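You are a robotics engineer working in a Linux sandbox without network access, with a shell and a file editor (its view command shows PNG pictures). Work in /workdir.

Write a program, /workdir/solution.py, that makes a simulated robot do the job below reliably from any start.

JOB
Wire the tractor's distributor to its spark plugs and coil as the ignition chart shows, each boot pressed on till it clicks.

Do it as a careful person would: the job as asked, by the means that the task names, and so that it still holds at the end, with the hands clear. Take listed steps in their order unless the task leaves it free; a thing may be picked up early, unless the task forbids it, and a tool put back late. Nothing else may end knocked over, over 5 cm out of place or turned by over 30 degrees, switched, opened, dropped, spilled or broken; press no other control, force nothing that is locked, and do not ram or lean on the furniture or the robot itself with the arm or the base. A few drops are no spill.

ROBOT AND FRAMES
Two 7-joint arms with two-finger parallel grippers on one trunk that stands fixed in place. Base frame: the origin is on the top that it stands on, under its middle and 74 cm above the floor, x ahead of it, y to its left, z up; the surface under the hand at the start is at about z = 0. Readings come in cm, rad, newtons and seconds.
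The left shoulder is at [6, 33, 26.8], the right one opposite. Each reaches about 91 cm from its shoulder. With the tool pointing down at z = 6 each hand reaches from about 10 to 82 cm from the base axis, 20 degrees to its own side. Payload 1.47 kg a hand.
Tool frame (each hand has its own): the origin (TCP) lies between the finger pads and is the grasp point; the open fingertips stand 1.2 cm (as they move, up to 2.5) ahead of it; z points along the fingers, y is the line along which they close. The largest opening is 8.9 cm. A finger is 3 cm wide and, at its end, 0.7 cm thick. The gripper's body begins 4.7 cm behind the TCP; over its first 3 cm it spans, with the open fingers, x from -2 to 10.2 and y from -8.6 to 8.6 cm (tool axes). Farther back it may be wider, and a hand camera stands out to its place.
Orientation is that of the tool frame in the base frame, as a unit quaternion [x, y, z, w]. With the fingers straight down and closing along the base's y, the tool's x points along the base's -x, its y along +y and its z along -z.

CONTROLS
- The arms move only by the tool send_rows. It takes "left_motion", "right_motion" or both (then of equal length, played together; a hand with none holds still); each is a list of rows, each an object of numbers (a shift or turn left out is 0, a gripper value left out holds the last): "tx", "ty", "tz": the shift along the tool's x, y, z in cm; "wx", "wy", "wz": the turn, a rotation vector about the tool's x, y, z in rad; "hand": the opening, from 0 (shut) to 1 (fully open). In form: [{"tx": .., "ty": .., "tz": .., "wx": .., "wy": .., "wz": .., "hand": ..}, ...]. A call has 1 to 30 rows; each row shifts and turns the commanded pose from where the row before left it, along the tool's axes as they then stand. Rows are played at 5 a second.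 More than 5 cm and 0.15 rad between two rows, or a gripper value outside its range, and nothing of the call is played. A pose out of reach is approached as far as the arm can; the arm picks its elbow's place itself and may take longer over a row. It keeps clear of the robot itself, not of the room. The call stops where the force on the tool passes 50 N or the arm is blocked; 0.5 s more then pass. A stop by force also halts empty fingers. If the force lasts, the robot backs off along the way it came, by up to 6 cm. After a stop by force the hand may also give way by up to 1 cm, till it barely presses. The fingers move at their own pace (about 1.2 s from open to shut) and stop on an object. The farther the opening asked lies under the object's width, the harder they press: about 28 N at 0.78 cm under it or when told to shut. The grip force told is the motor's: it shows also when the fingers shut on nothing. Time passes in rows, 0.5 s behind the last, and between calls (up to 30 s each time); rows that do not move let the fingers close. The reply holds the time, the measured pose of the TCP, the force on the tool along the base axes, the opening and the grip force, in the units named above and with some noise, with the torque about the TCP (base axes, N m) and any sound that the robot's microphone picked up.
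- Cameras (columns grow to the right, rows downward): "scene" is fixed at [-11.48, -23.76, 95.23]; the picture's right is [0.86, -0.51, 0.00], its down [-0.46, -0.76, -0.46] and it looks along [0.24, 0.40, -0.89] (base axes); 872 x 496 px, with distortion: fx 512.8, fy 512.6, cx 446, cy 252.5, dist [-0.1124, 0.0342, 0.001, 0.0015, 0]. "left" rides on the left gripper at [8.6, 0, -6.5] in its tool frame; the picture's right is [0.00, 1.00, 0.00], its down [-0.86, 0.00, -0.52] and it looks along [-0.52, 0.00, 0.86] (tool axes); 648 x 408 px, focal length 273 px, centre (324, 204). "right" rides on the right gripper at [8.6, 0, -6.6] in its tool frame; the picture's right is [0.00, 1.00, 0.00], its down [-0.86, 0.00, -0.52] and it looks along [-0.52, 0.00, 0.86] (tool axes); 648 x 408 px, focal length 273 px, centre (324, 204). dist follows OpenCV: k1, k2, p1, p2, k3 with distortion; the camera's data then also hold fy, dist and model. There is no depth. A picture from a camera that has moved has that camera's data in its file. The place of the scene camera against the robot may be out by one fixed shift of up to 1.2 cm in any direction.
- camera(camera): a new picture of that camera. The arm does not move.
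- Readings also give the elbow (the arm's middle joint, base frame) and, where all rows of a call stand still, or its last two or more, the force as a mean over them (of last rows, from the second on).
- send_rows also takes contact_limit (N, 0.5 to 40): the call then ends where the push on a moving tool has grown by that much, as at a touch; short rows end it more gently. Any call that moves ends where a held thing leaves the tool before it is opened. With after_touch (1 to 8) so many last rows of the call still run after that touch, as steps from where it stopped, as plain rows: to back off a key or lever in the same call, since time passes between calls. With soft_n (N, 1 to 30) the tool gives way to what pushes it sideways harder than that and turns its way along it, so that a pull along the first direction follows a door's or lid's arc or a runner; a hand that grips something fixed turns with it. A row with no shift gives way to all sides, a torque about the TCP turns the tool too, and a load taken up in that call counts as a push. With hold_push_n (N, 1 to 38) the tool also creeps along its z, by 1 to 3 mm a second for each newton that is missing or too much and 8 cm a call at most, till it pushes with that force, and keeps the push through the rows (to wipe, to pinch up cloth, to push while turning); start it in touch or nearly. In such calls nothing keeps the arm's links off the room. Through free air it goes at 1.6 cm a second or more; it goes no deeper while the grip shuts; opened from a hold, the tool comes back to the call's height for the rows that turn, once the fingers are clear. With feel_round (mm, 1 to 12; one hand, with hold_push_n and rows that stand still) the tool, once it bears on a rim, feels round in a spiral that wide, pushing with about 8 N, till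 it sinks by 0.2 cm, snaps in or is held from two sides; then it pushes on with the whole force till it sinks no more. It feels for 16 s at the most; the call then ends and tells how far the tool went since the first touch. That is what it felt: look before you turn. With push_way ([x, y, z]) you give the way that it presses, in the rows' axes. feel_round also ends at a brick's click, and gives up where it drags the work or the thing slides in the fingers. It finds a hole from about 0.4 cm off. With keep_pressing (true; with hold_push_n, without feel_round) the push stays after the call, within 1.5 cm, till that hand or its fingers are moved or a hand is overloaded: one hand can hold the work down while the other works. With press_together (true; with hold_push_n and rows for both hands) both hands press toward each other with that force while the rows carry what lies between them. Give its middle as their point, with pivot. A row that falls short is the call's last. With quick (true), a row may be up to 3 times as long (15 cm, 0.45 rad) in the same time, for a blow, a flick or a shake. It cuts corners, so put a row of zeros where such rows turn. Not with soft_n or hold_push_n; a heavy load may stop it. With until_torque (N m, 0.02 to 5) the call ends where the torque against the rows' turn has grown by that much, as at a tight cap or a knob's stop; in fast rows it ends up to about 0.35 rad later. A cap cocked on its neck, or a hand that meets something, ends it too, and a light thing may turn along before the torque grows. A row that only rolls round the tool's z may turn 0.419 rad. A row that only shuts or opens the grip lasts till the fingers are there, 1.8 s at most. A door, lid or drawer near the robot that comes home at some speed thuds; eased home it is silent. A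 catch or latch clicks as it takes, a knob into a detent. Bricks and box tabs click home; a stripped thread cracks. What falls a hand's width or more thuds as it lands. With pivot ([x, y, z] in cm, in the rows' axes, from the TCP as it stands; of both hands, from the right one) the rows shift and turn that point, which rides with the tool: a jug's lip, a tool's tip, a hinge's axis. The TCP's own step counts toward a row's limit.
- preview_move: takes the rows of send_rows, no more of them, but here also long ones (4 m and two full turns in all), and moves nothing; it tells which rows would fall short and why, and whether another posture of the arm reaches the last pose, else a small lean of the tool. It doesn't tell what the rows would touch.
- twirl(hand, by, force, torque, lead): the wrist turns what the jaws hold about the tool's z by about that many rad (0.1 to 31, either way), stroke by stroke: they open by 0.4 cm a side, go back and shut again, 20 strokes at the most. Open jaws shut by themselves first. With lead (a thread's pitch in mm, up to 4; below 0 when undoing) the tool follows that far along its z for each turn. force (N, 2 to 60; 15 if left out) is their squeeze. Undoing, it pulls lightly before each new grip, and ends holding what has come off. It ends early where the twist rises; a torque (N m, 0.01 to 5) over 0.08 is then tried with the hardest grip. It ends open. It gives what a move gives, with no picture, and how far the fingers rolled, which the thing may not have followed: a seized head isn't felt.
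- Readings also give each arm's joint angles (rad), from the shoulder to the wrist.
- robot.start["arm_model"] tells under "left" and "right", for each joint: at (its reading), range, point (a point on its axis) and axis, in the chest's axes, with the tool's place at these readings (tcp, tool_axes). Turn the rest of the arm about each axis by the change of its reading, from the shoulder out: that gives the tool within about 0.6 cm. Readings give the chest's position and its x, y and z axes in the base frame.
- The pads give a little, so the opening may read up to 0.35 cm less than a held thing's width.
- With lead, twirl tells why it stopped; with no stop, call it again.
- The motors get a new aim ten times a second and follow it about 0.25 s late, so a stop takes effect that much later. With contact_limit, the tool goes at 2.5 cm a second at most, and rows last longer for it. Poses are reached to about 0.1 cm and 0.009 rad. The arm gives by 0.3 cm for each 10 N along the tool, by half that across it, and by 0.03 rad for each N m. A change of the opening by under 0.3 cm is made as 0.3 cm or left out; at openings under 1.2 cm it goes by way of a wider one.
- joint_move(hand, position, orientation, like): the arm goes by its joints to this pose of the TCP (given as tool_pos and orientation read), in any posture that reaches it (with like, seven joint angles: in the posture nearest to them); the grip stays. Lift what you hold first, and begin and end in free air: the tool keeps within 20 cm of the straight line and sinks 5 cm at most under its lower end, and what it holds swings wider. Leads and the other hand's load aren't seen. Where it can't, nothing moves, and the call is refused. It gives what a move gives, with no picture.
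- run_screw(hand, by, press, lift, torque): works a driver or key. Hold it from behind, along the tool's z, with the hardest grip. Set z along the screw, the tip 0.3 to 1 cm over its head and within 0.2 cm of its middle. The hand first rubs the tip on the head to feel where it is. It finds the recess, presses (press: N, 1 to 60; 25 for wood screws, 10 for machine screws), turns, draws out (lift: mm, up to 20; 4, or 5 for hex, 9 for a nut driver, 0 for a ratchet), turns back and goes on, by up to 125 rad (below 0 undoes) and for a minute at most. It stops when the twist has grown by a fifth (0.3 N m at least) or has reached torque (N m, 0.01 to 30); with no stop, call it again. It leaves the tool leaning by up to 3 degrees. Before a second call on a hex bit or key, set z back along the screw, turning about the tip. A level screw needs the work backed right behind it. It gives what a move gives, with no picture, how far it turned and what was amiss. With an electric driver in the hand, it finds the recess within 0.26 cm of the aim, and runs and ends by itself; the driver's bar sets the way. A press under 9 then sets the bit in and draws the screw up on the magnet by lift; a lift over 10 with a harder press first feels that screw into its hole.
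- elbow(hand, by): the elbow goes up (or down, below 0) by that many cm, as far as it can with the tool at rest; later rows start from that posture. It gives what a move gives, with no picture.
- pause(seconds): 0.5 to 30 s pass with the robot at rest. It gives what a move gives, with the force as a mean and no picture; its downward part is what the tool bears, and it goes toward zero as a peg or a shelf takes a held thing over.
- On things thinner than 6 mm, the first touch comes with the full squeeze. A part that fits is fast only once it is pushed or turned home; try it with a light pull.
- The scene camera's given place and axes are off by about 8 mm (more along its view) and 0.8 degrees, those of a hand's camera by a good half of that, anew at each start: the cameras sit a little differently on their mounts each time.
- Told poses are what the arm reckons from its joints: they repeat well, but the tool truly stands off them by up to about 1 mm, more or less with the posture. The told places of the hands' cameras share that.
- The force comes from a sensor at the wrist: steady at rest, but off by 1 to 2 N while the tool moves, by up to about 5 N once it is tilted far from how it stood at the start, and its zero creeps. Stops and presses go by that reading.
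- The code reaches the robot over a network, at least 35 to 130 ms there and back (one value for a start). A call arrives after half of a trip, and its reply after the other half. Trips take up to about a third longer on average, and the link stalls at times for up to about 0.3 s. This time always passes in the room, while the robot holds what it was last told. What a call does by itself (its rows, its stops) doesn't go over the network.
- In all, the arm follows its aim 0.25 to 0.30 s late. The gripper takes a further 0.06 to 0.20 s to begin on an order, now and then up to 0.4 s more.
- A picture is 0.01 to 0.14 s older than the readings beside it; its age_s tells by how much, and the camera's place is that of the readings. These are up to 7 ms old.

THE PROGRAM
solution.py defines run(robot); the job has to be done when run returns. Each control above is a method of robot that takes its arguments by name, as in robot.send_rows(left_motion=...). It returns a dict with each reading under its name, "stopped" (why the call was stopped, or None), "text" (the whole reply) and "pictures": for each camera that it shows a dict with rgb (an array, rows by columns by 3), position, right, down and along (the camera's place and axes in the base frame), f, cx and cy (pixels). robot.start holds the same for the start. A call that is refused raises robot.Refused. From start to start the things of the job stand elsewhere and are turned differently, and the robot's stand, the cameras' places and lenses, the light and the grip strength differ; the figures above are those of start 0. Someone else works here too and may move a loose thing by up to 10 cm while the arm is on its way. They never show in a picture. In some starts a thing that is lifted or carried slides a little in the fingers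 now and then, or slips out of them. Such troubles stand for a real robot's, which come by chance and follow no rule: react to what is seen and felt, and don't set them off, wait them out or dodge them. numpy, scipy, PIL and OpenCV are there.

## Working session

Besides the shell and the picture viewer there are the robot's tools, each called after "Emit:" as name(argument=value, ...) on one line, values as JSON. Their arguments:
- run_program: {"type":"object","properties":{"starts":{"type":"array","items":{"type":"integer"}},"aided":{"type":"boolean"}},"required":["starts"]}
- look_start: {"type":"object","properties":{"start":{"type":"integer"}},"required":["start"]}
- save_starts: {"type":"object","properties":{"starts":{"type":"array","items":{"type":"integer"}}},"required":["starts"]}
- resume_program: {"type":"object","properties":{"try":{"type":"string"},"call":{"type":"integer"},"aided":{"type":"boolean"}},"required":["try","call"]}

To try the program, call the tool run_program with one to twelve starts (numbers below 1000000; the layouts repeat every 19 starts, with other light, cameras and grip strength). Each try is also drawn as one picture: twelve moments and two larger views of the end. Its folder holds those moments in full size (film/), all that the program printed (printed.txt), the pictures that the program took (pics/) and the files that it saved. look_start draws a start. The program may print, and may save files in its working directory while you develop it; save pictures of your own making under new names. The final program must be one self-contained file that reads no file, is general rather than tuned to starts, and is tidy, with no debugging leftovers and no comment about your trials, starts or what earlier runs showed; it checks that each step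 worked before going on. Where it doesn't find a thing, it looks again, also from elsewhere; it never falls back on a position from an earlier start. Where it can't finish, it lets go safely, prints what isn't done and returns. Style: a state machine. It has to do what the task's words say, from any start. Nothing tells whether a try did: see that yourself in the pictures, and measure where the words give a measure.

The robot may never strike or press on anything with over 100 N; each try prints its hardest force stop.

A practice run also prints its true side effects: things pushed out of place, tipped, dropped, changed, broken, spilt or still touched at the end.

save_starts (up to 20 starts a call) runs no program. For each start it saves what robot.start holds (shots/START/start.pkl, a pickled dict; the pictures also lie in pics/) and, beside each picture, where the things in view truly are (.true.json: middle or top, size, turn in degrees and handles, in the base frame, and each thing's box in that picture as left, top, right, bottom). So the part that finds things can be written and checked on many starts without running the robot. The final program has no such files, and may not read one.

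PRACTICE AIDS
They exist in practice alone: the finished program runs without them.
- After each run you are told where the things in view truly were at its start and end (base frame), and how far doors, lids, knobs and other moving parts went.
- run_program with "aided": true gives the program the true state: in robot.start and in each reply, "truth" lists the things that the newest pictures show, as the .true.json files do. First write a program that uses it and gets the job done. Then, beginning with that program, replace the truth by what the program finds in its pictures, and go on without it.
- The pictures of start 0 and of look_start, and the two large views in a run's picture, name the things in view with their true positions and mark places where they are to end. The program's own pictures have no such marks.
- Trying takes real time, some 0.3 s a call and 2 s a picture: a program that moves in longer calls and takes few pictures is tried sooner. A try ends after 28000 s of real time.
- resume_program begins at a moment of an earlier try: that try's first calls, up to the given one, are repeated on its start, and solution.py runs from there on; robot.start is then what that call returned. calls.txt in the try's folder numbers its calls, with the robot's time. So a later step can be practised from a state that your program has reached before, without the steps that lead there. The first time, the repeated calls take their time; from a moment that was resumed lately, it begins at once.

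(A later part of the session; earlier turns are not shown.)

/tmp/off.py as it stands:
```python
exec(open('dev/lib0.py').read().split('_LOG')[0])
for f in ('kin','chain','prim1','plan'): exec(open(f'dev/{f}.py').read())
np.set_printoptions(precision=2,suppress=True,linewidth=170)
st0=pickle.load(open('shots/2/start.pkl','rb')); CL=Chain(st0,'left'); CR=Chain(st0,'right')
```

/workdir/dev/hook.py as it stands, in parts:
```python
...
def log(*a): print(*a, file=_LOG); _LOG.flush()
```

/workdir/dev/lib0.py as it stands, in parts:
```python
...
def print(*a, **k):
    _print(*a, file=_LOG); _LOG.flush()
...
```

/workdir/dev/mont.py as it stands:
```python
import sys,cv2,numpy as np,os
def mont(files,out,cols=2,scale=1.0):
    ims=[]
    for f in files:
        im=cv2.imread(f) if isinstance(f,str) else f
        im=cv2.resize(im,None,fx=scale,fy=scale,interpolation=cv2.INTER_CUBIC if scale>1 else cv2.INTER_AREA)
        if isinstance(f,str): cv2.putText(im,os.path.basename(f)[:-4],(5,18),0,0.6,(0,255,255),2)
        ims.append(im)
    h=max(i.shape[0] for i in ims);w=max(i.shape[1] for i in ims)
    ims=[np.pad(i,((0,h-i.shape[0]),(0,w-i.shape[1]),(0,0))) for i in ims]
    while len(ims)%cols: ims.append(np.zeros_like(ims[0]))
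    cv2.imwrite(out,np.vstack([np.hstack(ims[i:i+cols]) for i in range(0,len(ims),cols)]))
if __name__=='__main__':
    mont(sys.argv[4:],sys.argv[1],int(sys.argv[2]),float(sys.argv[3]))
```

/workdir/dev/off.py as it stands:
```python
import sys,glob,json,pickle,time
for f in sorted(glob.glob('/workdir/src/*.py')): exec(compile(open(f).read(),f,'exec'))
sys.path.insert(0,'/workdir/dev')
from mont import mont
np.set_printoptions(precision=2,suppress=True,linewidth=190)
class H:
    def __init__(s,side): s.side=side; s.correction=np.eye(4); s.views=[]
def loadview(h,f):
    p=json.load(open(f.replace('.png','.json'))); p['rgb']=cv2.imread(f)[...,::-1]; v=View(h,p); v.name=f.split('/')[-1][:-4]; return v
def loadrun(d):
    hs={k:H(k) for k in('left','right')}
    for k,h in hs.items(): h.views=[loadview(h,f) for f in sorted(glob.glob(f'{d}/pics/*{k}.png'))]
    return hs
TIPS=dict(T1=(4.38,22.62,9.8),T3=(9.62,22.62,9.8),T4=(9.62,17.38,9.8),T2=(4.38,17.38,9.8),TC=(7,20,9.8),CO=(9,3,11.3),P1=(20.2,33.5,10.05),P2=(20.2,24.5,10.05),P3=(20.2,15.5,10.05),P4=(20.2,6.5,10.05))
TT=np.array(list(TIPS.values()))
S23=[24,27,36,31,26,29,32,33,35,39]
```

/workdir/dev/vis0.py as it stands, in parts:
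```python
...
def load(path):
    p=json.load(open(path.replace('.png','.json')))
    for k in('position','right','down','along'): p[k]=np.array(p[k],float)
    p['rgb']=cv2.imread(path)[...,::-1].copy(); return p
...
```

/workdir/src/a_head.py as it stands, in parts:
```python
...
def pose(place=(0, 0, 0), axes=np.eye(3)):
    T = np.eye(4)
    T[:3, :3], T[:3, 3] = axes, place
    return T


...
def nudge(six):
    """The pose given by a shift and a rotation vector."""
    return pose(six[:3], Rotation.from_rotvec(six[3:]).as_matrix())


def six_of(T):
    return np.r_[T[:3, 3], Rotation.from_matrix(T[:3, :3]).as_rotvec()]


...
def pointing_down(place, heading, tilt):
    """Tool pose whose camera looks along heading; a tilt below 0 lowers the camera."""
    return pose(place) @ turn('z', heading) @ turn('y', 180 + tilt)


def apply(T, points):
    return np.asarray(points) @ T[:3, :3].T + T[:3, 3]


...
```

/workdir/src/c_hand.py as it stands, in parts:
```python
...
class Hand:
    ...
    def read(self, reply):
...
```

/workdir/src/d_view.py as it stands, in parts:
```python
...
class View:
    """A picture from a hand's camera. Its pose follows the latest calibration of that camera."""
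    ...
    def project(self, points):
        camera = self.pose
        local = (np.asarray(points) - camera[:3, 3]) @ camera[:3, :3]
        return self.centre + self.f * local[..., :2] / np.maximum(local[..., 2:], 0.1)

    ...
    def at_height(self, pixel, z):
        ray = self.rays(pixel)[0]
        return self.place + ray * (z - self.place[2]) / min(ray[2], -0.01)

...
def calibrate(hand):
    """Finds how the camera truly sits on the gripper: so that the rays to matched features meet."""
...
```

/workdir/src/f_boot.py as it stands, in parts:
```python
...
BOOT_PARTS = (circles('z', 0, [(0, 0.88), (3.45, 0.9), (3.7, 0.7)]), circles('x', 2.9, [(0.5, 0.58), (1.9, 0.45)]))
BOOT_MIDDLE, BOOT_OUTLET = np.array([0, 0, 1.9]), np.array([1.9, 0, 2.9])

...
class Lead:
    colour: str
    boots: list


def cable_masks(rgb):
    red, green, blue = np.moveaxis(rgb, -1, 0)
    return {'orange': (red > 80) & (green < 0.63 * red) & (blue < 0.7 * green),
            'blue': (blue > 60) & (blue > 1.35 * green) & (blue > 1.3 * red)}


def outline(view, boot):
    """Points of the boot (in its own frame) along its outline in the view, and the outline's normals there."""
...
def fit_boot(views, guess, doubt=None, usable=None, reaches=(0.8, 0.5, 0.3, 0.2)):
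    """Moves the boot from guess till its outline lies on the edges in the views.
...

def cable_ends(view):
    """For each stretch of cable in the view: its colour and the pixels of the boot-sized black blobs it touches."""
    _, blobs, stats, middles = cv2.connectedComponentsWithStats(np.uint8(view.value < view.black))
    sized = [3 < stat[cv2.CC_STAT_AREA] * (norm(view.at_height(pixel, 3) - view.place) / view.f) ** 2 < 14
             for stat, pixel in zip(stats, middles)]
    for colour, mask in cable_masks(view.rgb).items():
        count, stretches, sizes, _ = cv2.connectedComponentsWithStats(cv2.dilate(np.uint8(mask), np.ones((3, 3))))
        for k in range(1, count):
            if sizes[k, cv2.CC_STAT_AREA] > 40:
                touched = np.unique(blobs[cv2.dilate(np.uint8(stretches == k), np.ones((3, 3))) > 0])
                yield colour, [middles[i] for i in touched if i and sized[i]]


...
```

View /workdir/v/a.png

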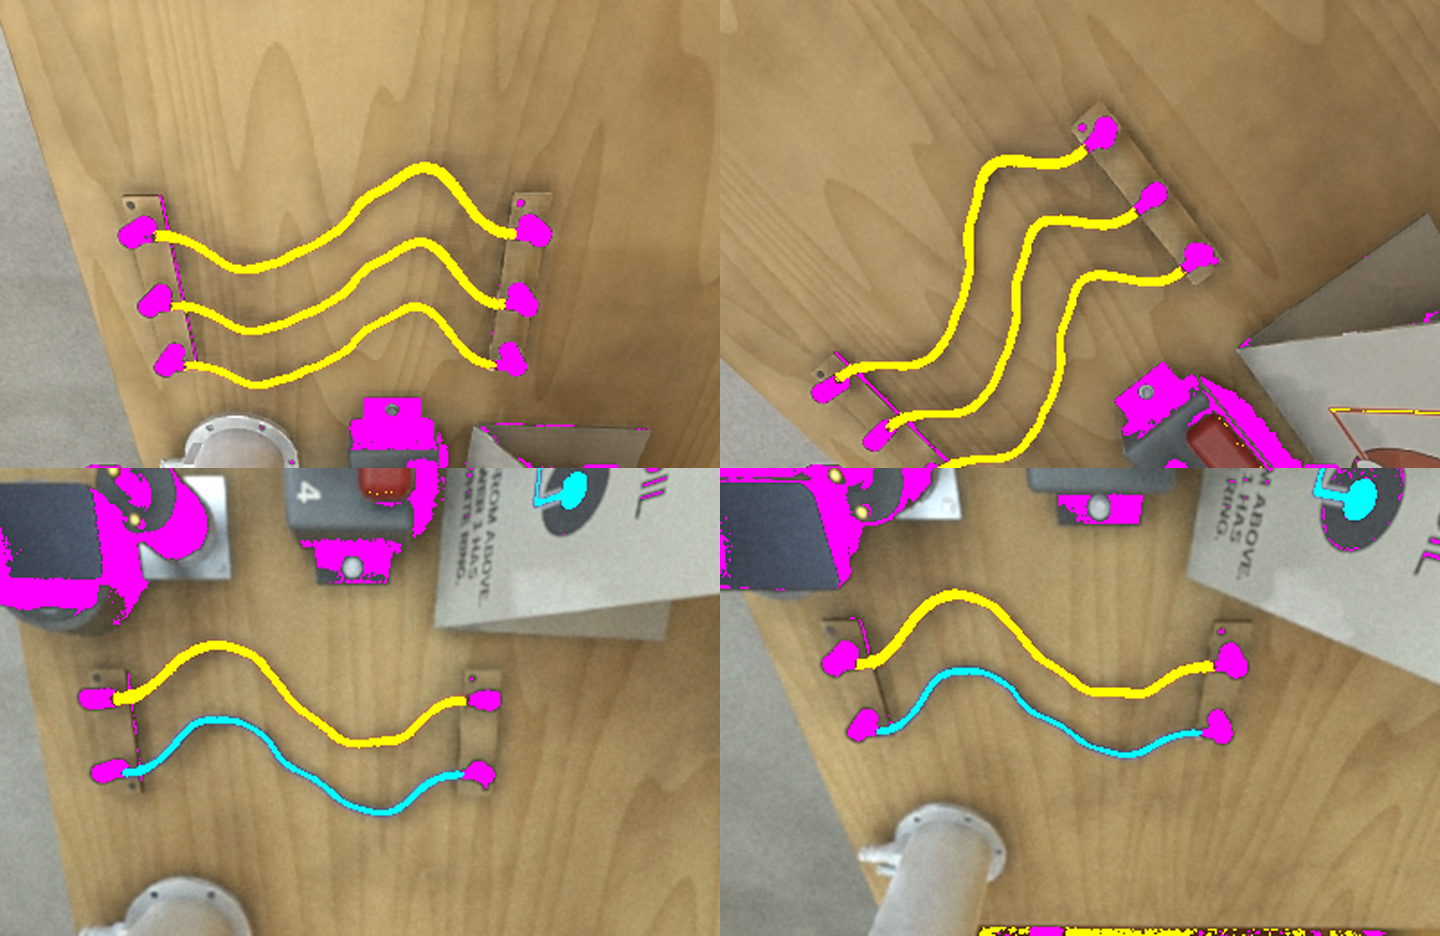

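```bash
cd /workdir/src
python3 - <<'E'
s=open('f_boot.py').read()
a=s.index("def cable_ends(view):")
s=s[:a]+'''def held_boot(view, expected):
    """The boot's pose in the tool's frame, or None if it isn't made out; it can slide and turn between the pads."""
    tool = view.told @ inv(view.hand.mount)
    pinch = pose((0, 0, GRIP_HEIGHT))

    def doubt(boot):
        change = six_of(inv(expected @ pinch) @ inv(tool) @ boot @ pinch)
        return change / [0.08, 0.05, 0.5, 0.005, 0.12, 0.3]

    def usable(points):
        return np.abs(apply(inv(tool), points)[:, 1]) < 0.7

    guesses = [tool @ expected @ pose((0, 0, -slide)) for slide in (0, 0.7, 1.4)]
    fits = [fit_boot([view], guess, doubt, usable, (0.5, 0.3, 0.2)) for guess in guesses]
    boot, shares = max(fits, key=lambda fit: fit[1][0] - 0.002 * (doubt(fit[0]) ** 2).sum())
    return inv(tool) @ boot if shares[0] > 0.3 else None


def cable_ends(view):
    """For each stretch of cable in the view: its colour and the places of the boot-sized black blobs it touches."""
    black = cv2.morphologyEx(np.uint8(view.value < view.black), cv2.MORPH_OPEN, np.ones((3, 3)))
    _, blobs, stats, middles = cv2.connectedComponentsWithStats(black)
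    places = np.array([view.at_height(pixel, 2.7) for pixel in middles])
    reach = norm(places - view.place, axis=1)
    area = stats[:, cv2.CC_STAT_AREA] * (reach / view.f) ** 2 * ((places - view.place) @ view.pose[:3, 2] / reach) ** 3
    sized = (area > 2) & (area < 10) & (reach < 60)
    for colour, mask in cable_masks(view.rgb).items():
        count, stretches, sizes, _ = cv2.connectedComponentsWithStats(cv2.dilate(np.uint8(mask), np.ones((3, 3))))
        for k in range(1, count):
            if sizes[k, cv2.CC_STAT_AREA] > 40:
                touched = np.unique(blobs[cv2.dilate(np.uint8(stretches == k), np.ones((5, 5))) > 0])
                yield colour, [places[i] for i in touched if sized[i]]


def find_leads(views):
    """The leads on the bench: pairs of boots that several views show joined by one stretch of cable."""
    sightings = {}
    for view in views:
        for colour, ends in cable_ends(view):
            if len(ends) == 2 and norm(ends[0] - ends[1]) > 10:
                sightings.setdefault(colour, []).append(sorted(ends, key=lambda end: norm(end[:2])))
    leads = []
    for colour, pairs in sightings.items():
        pairs = np.array(pairs)
        while len(pairs):
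            alike = norm(pairs[:, None] - pairs, axis=3).max(2) < 2
            same = alike[alike.sum(1).argmax()]
            if same.sum() < 2:
                break
            leads.append(Lead(colour, list(np.median(pairs[same], 0))))
            pairs = pairs[norm(pairs - leads[-1].ends, axis=2).min(1) > 2.5]
    return leads


'''
s=s.replace("    boots: list\n","    ends: list      # where the middles of its boots are, the one nearer the robot first\n")
s=s.replace("BOOT_MIDDLE, BOOT_OUTLET =","GRIP_HEIGHT = 2.6\nBOOT_MIDDLE, BOOT_OUTLET =")
open('f_boot.py','w').write(s)
E
cat > /tmp/t8.py <<'E'
exec(open('/workdir/dev/off.py').read())
import re
for s in S23:
    hs=loadrun(f'/workdir/runs/023_start{s}')
    cs=pickle.load(open('/tmp/cs.pkl','rb'))
    for h in hs.values(): h.correction=nudge(cs[s,h.side])
    L=find_leads(hs['left'].views[1:9]+hs['right'].views[1:9]); print(s,len(L),[(l.colour[0],np.round(l.ends,1)[:,:2].ravel().tolist()) for l in L] if s in(24,39) else '')
st=pickle.load(open('/workdir/shots/2/start.pkl','rb'))
GR=[(0,0),(1,0),(0,0),(0,-25),(0,0),(1,0),(0,0),(0,-25),(0,0),(1,-15)]
ims=[]
for s in (21,28,34):
    hs=loadrun(f'/workdir/runs/022_start{s}')
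    for h in hs.values():
        h.mount=inv(pose(st[h.side+'_tool_pos'],Rotation.from_quat(st[h.side+'_orientation']).as_matrix()))@View(h,st['pictures'][h.side]).told
        try: calibrate(h)
        except Trouble as e: print(e)
        print(s,h.side,six_of(h.correction))
    V=sorted(hs['left'].views[1:]+hs['right'].views[1:],key=lambda v:v.name); lines=[l.strip() for l in open(f'/workdir/runs/022_start{s}/log.txt') if 'inhand' in l]
    for i,(tw,tl) in enumerate(GR):
        ex=inv(pointing_down((0,0,2.6),180*tw,tl)@pose((0,0,-1.2)))
        for k in (1,2):
            v=V[3*i+k]; b=held_boot(v,ex)
            if b is None: print('  none',lines[2*i+k-1]); continue
            d=inv(ex)@b; c=apply(d,[0.5,0,1.85])-[0,0,2.6]; w=np.degrees(six_of(d)[3:])
            print('  ',v.name,tw,tl,c*[1 if tw else -1,-1 if tw else 1,-1],w.round(0),'|',lines[2*i+k-1][7:])
            if s==21:
                im=cv2.resize(np.uint8(255*(v.rgb[220:350,284:364,::-1]/255)**0.7),None,fx=3,fy=3); T=v.told@inv(v.hand.mount)@b
                for p in v.project(apply(T,outline(v,T)[0])): cv2.circle(im,tuple(np.int32((p+0.5-[284,220])*3)),1,(0,255,0),-1)
                ims.append(im)
mont(ims,'/workdir/v/a.png',7,1.0)
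E
python3 /tmp/t8.py
```

```text
24 5 [('o', [1.9, -9.8, 33.4, -9.8]), ('o', [1.4, 53.0, 33.2, 53.1]), ('o', [1.4, 47.1, 33.2, 47.0]), ('o', [1.4, 59.0, 33.2, 59.1]), ('b', [1.6, -15.7, 33.4, -15.8])]
27 5 
36 5 
31 5 
26 5 
29 5 
32 5 
33 5 
35 5 
39 5 [('o', [1.8, -9.9, 33.5, -9.9]), ('o', [1.6, 53.1, 33.3, 53.1]), ('o', [1.6, 47.1, 33.4, 47.1]), ('o', [1.7, 59.2, 33.4, 59.1]), ('b', [1.8, -15.8, 33.5, -15.9])]
21 left [ 0.05  0.45 -0.78 -0.   -0.   -0.  ]
21 right [ 0.29 -0.34 -0.32 -0.   -0.01  0.  ]
   013_right 0 0 [-0.5  -0.06  0.62] [-0. -1. -2.] | [-0.52 -0.03  0.79] yaw 0 tilt 1
   019_right 0 0 [-0.5  -0.06  0.62] [-0. -1. -1.] | [-0.46 -0.05  0.79] yaw 0 tilt 1
   043_right 1 0 [ 0.45 -0.06  0.79] [-0.  3.  1.] | [ 0.58 -0.02  0.79] yaw 180 tilt 3
   050_right 1 0 [ 0.45 -0.08  0.78] [-0.  4.  3.] | [ 0.53 -0.01  0.79] yaw 181 tilt 3
   079_left 0 0 [-0.35 -0.05  1.23] [-0.  9. -2.] | [-0.38 -0.03  1.17] yaw 1 tilt 12
   086_left 0 0 [-0.34 -0.05  1.21] [-0. 10. -2.] | [-0.37  0.06  1.18] yaw 1 tilt 13
   113_left 0 -25 [-0.54 -0.06  0.82] [-0. -3. -4.] | [-0.48 -0.02  0.73] yaw 0 tilt 7
   119_left 0 -25 [-0.54 -0.05  0.84] [-0. -3. -3.] | [-0.47 -0.02  0.78] yaw 1 tilt 7
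   148_left 0 0 [-0.48 -0.03  0.76] [-0.  1.  1.] | [-0.52  0.03  0.74] yaw 4 tilt 1
   154_left 0 0 [-0.48 -0.04  0.77] [-0.  0.  1.] | [-0.49  0.06  0.81] yaw 3 tilt 1
   179_left 1 0 [ 0.47 -0.01  0.7 ] [-0.  2. -3.] | [0.56 0.04 0.62] yaw 180 tilt 6
   187_left 1 0 [ 0.44 -0.05  0.71] [-0.  4.  1.] | [ 0.47 -0.01  0.57] yaw 180 tilt 6
   213_left 0 0 [-0.42 -0.06  1.27] [-0.  4. -2.] | [-0.52  0.06  1.21] yaw 1 tilt 8
   220_left 0 0 [-0.41 -0.05  1.33] [-0.  6. -3.] | [-0.4   0.03  1.26] yaw 1 tilt 11
   246_left 0 -25 [-0.52 -0.03  0.75] [-0. -1.  1.] | [-0.5  -0.02  0.77] yaw 1 tilt 5
   254_left 0 -25 [-0.57 -0.03  0.8 ] [ 0. -4. -3.] | [-0.47 -0.01  0.71] yaw 1 tilt 7
   279_right 0 0 [-0.49 -0.05  0.64] [-0. -2. -2.] | [-0.58 -0.1   0.76] yaw 1 tilt 1
   285_right 0 0 [-0.49 -0.06  0.61] [-0. -1. -1.] | [-0.56  0.    0.76] yaw 0 tilt 1
   309_right 1 -15 [ 0.43 -0.04  1.71] [-0.  5.  1.] | [ 0.36 -0.06  1.91] yaw 183 tilt 2
   314_right 1 -15 [ 0.44 -0.05  1.69] [-0.  5.  3.] | [0.36 0.02 1.87] yaw 183 tilt 2
28 left [-0.07  0.44  0.07 -0.    0.   -0.  ]
28 right [ 0.14  0.19  0.36 -0.02 -0.   -0.  ]
   017_right 0 0 [-0.47 -0.02  0.79] [ 0. -0. -0.] | [-0.46 -0.06  0.74] yaw 0 tilt 1
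   023_right 0 0 [-0.47 -0.02  0.79] [ 0. -0.  0.] | [-0.5   0.01  0.78] yaw 1 tilt 1
   049_right 1 0 [ 0.44 -0.03  1.16] [-0.  5.  2.] | [0.58 0.01 0.96] yaw 177 tilt 7
   057_right 1 0 [ 0.44 -0.03  1.15] [-0.  5.  1.] | [0.58 0.06 0.98] yaw 178 tilt 6
   087_left 0 0 [-0.47 -0.05  0.85] [-0. -0. -1.] | [-0.48  0.05  0.82] yaw 0 tilt 1
   093_left 0 0 [-0.47 -0.06  0.85] [-0. -0. -1.] | [-0.49 -0.02  0.78] yaw 0 tilt 1
   120_left 0 -25 [-0.53 -0.03  0.89] [-0. -1.  0.] | [-0.6   0.01  0.86] yaw -4 tilt 5
   126_left 0 -25 [-0.53 -0.04  0.9 ] [-0. -2. -2.] | [-0.58 -0.04  0.95] yaw -3 tilt 5
   150_left 0 0 [-0.51  0.    0.78] [-0. -1.  4.] | [-0.6   0.08  0.82] yaw 6 tilt 1
   156_left 0 0 [-0.5  -0.01  0.78] [-0. -1.  5.] | [-0.63  0.05  0.78] yaw 6 tilt 1
   178_left 1 0 [ 0.51 -0.01  0.94] [ 0. -0. -2.] | [0.57 0.   0.76] yaw 180 tilt 3
   186_left 1 0 [ 0.5  -0.02  0.95] [-0. -0. -2.] | [0.57 0.03 0.78] yaw 180 tilt 3
   210_left 0 0 [-0.49 -0.06  0.8 ] [-0. -1. -2.] | [-0.49 -0.03  0.82] yaw 0 tilt 0
   217_left 0 0 [-0.48 -0.06  0.79] [-0. -1. -2.] | [-0.54  0.04  0.72] yaw -1 tilt 1
   241_left 0 -25 [-0.56 -0.02  0.85] [ 0. -3. -0.] | [-0.62 -0.04  0.83] yaw 1 tilt 3
   250_left 0 -25 [-0.55 -0.05  0.82] [-0. -3. -1.] | [-0.64  0.    0.78] yaw 2 tilt 3
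   275_right 0 0 [-0.49 -0.03  0.82] [-0.  0. -1.] | [-0.46 -0.01  0.68] yaw 0 tilt 0
   281_right 0 0 [-0.48 -0.02  0.78] [-0. -1.  0.] | [-0.42 -0.01  0.73] yaw 0 tilt 0
   304_right 1 -15 [ 0.49 -0.02  0.94] [-0.  1. -0.] | [ 0.6  -0.11  0.81] yaw 182 tilt 3
   310_right 1 -15 [ 0.49 -0.    0.92] [-0.  1. -2.] | [0.6  0.06 0.78] yaw 182 tilt 2
34 left [-0.01 -0.02  0.8   0.    0.01  0.01]
34 right [-0.43  0.22 -0.1  -0.01 -0.   -0.  ]
   017_right 0 0 [-0.48 -0.06  1.01] [-0. -1. -2.] | [-0.46  0.06  0.7 ] yaw 0 tilt 0
   023_right 0 0 [-0.48 -0.06  1.01] [-0. -1. -1.] | [-0.42 -0.03  0.8 ] yaw 1 tilt 0
   048_right 1 0 [ 0.45 -0.04  1.21] [-0.  4. -1.] | [0.55 0.02 0.85] yaw 180 tilt 5
   055_right 1 0 [ 0.45 -0.02  1.21] [ 0.  3. -3.] | [0.61 0.02 0.83] yaw 181 tilt 4
   084_left 0 0 [-0.48 -0.08  0.79] [-0. -2. -3.] | [-0.48  0.    0.78] yaw 0 tilt 1
   091_left 0 0 [-0.51 -0.07  0.81] [-0. -3. -4.] | [-0.55 -0.02  0.71] yaw -1 tilt 1
   117_left 0 -25 [-0.48 -0.01  0.76] [-0. -0.  1.] | [-0.48  0.01  0.66] yaw 0 tilt 0
   123_left 0 -25 [-0.48 -0.02  0.6 ] [-0. -0.  1.] | [-0.5  -0.03  0.58] yaw 1 tilt 1
   148_left 0 0 [-0.49 -0.01  0.79] [-0.  1.  2.] | [-0.57  0.06  0.81] yaw 6 tilt 0
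   153_left 0 0 [-0.48 -0.03  0.87] [-0. -2. -0.] | [-0.52 -0.    0.79] yaw 3 tilt 2
   177_left 1 0 [ 0.45 -0.08  0.95] [-0.  4.  2.] | [ 0.62 -0.    0.72] yaw 180 tilt 2
   185_left 1 0 [ 0.44 -0.09  0.95] [0. 4. 3.] | [0.58 0.05 0.8 ] yaw 180 tilt 2
   209_left 0 0 [-0.49 -0.06  0.9 ] [-0. -2. -4.] | [-0.47 -0.    0.69] yaw 0 tilt 0
   216_left 0 0 [-0.49 -0.07  0.83] [-0. -2. -4.] | [-0.44 -0.04  0.72] yaw -1 tilt 0
   240_left 0 -25 [-0.56 -0.05  0.82] [-0. -3. -2.] | [-0.57  0.06  0.79] yaw 1 tilt 2
   246_left 0 -25 [-0.55 -0.06  0.82] [-0. -3. -2.] | [-0.62  0.08  0.84] yaw 2 tilt 2
   271_right 0 0 [-0.5  -0.06  0.98] [-0. -2. -2.] | [-0.47 -0.04  0.75] yaw 0 tilt 0
   278_right 0 0 [-0.5  -0.05  1.  ] [-0. -1. -2.] | [-0.5  -0.01  0.8 ] yaw 0 tilt 2
   300_right 1 -15 [ 0.44 -0.04  1.14] [-0.  4.  1.] | [0.6  0.   0.84] yaw 182 tilt 2
   305_right 1 -15 [ 0.47 -0.03  1.08] [ 0.  2. -1.] | [ 0.65 -0.01  0.73] yaw 182 tilt 2
```

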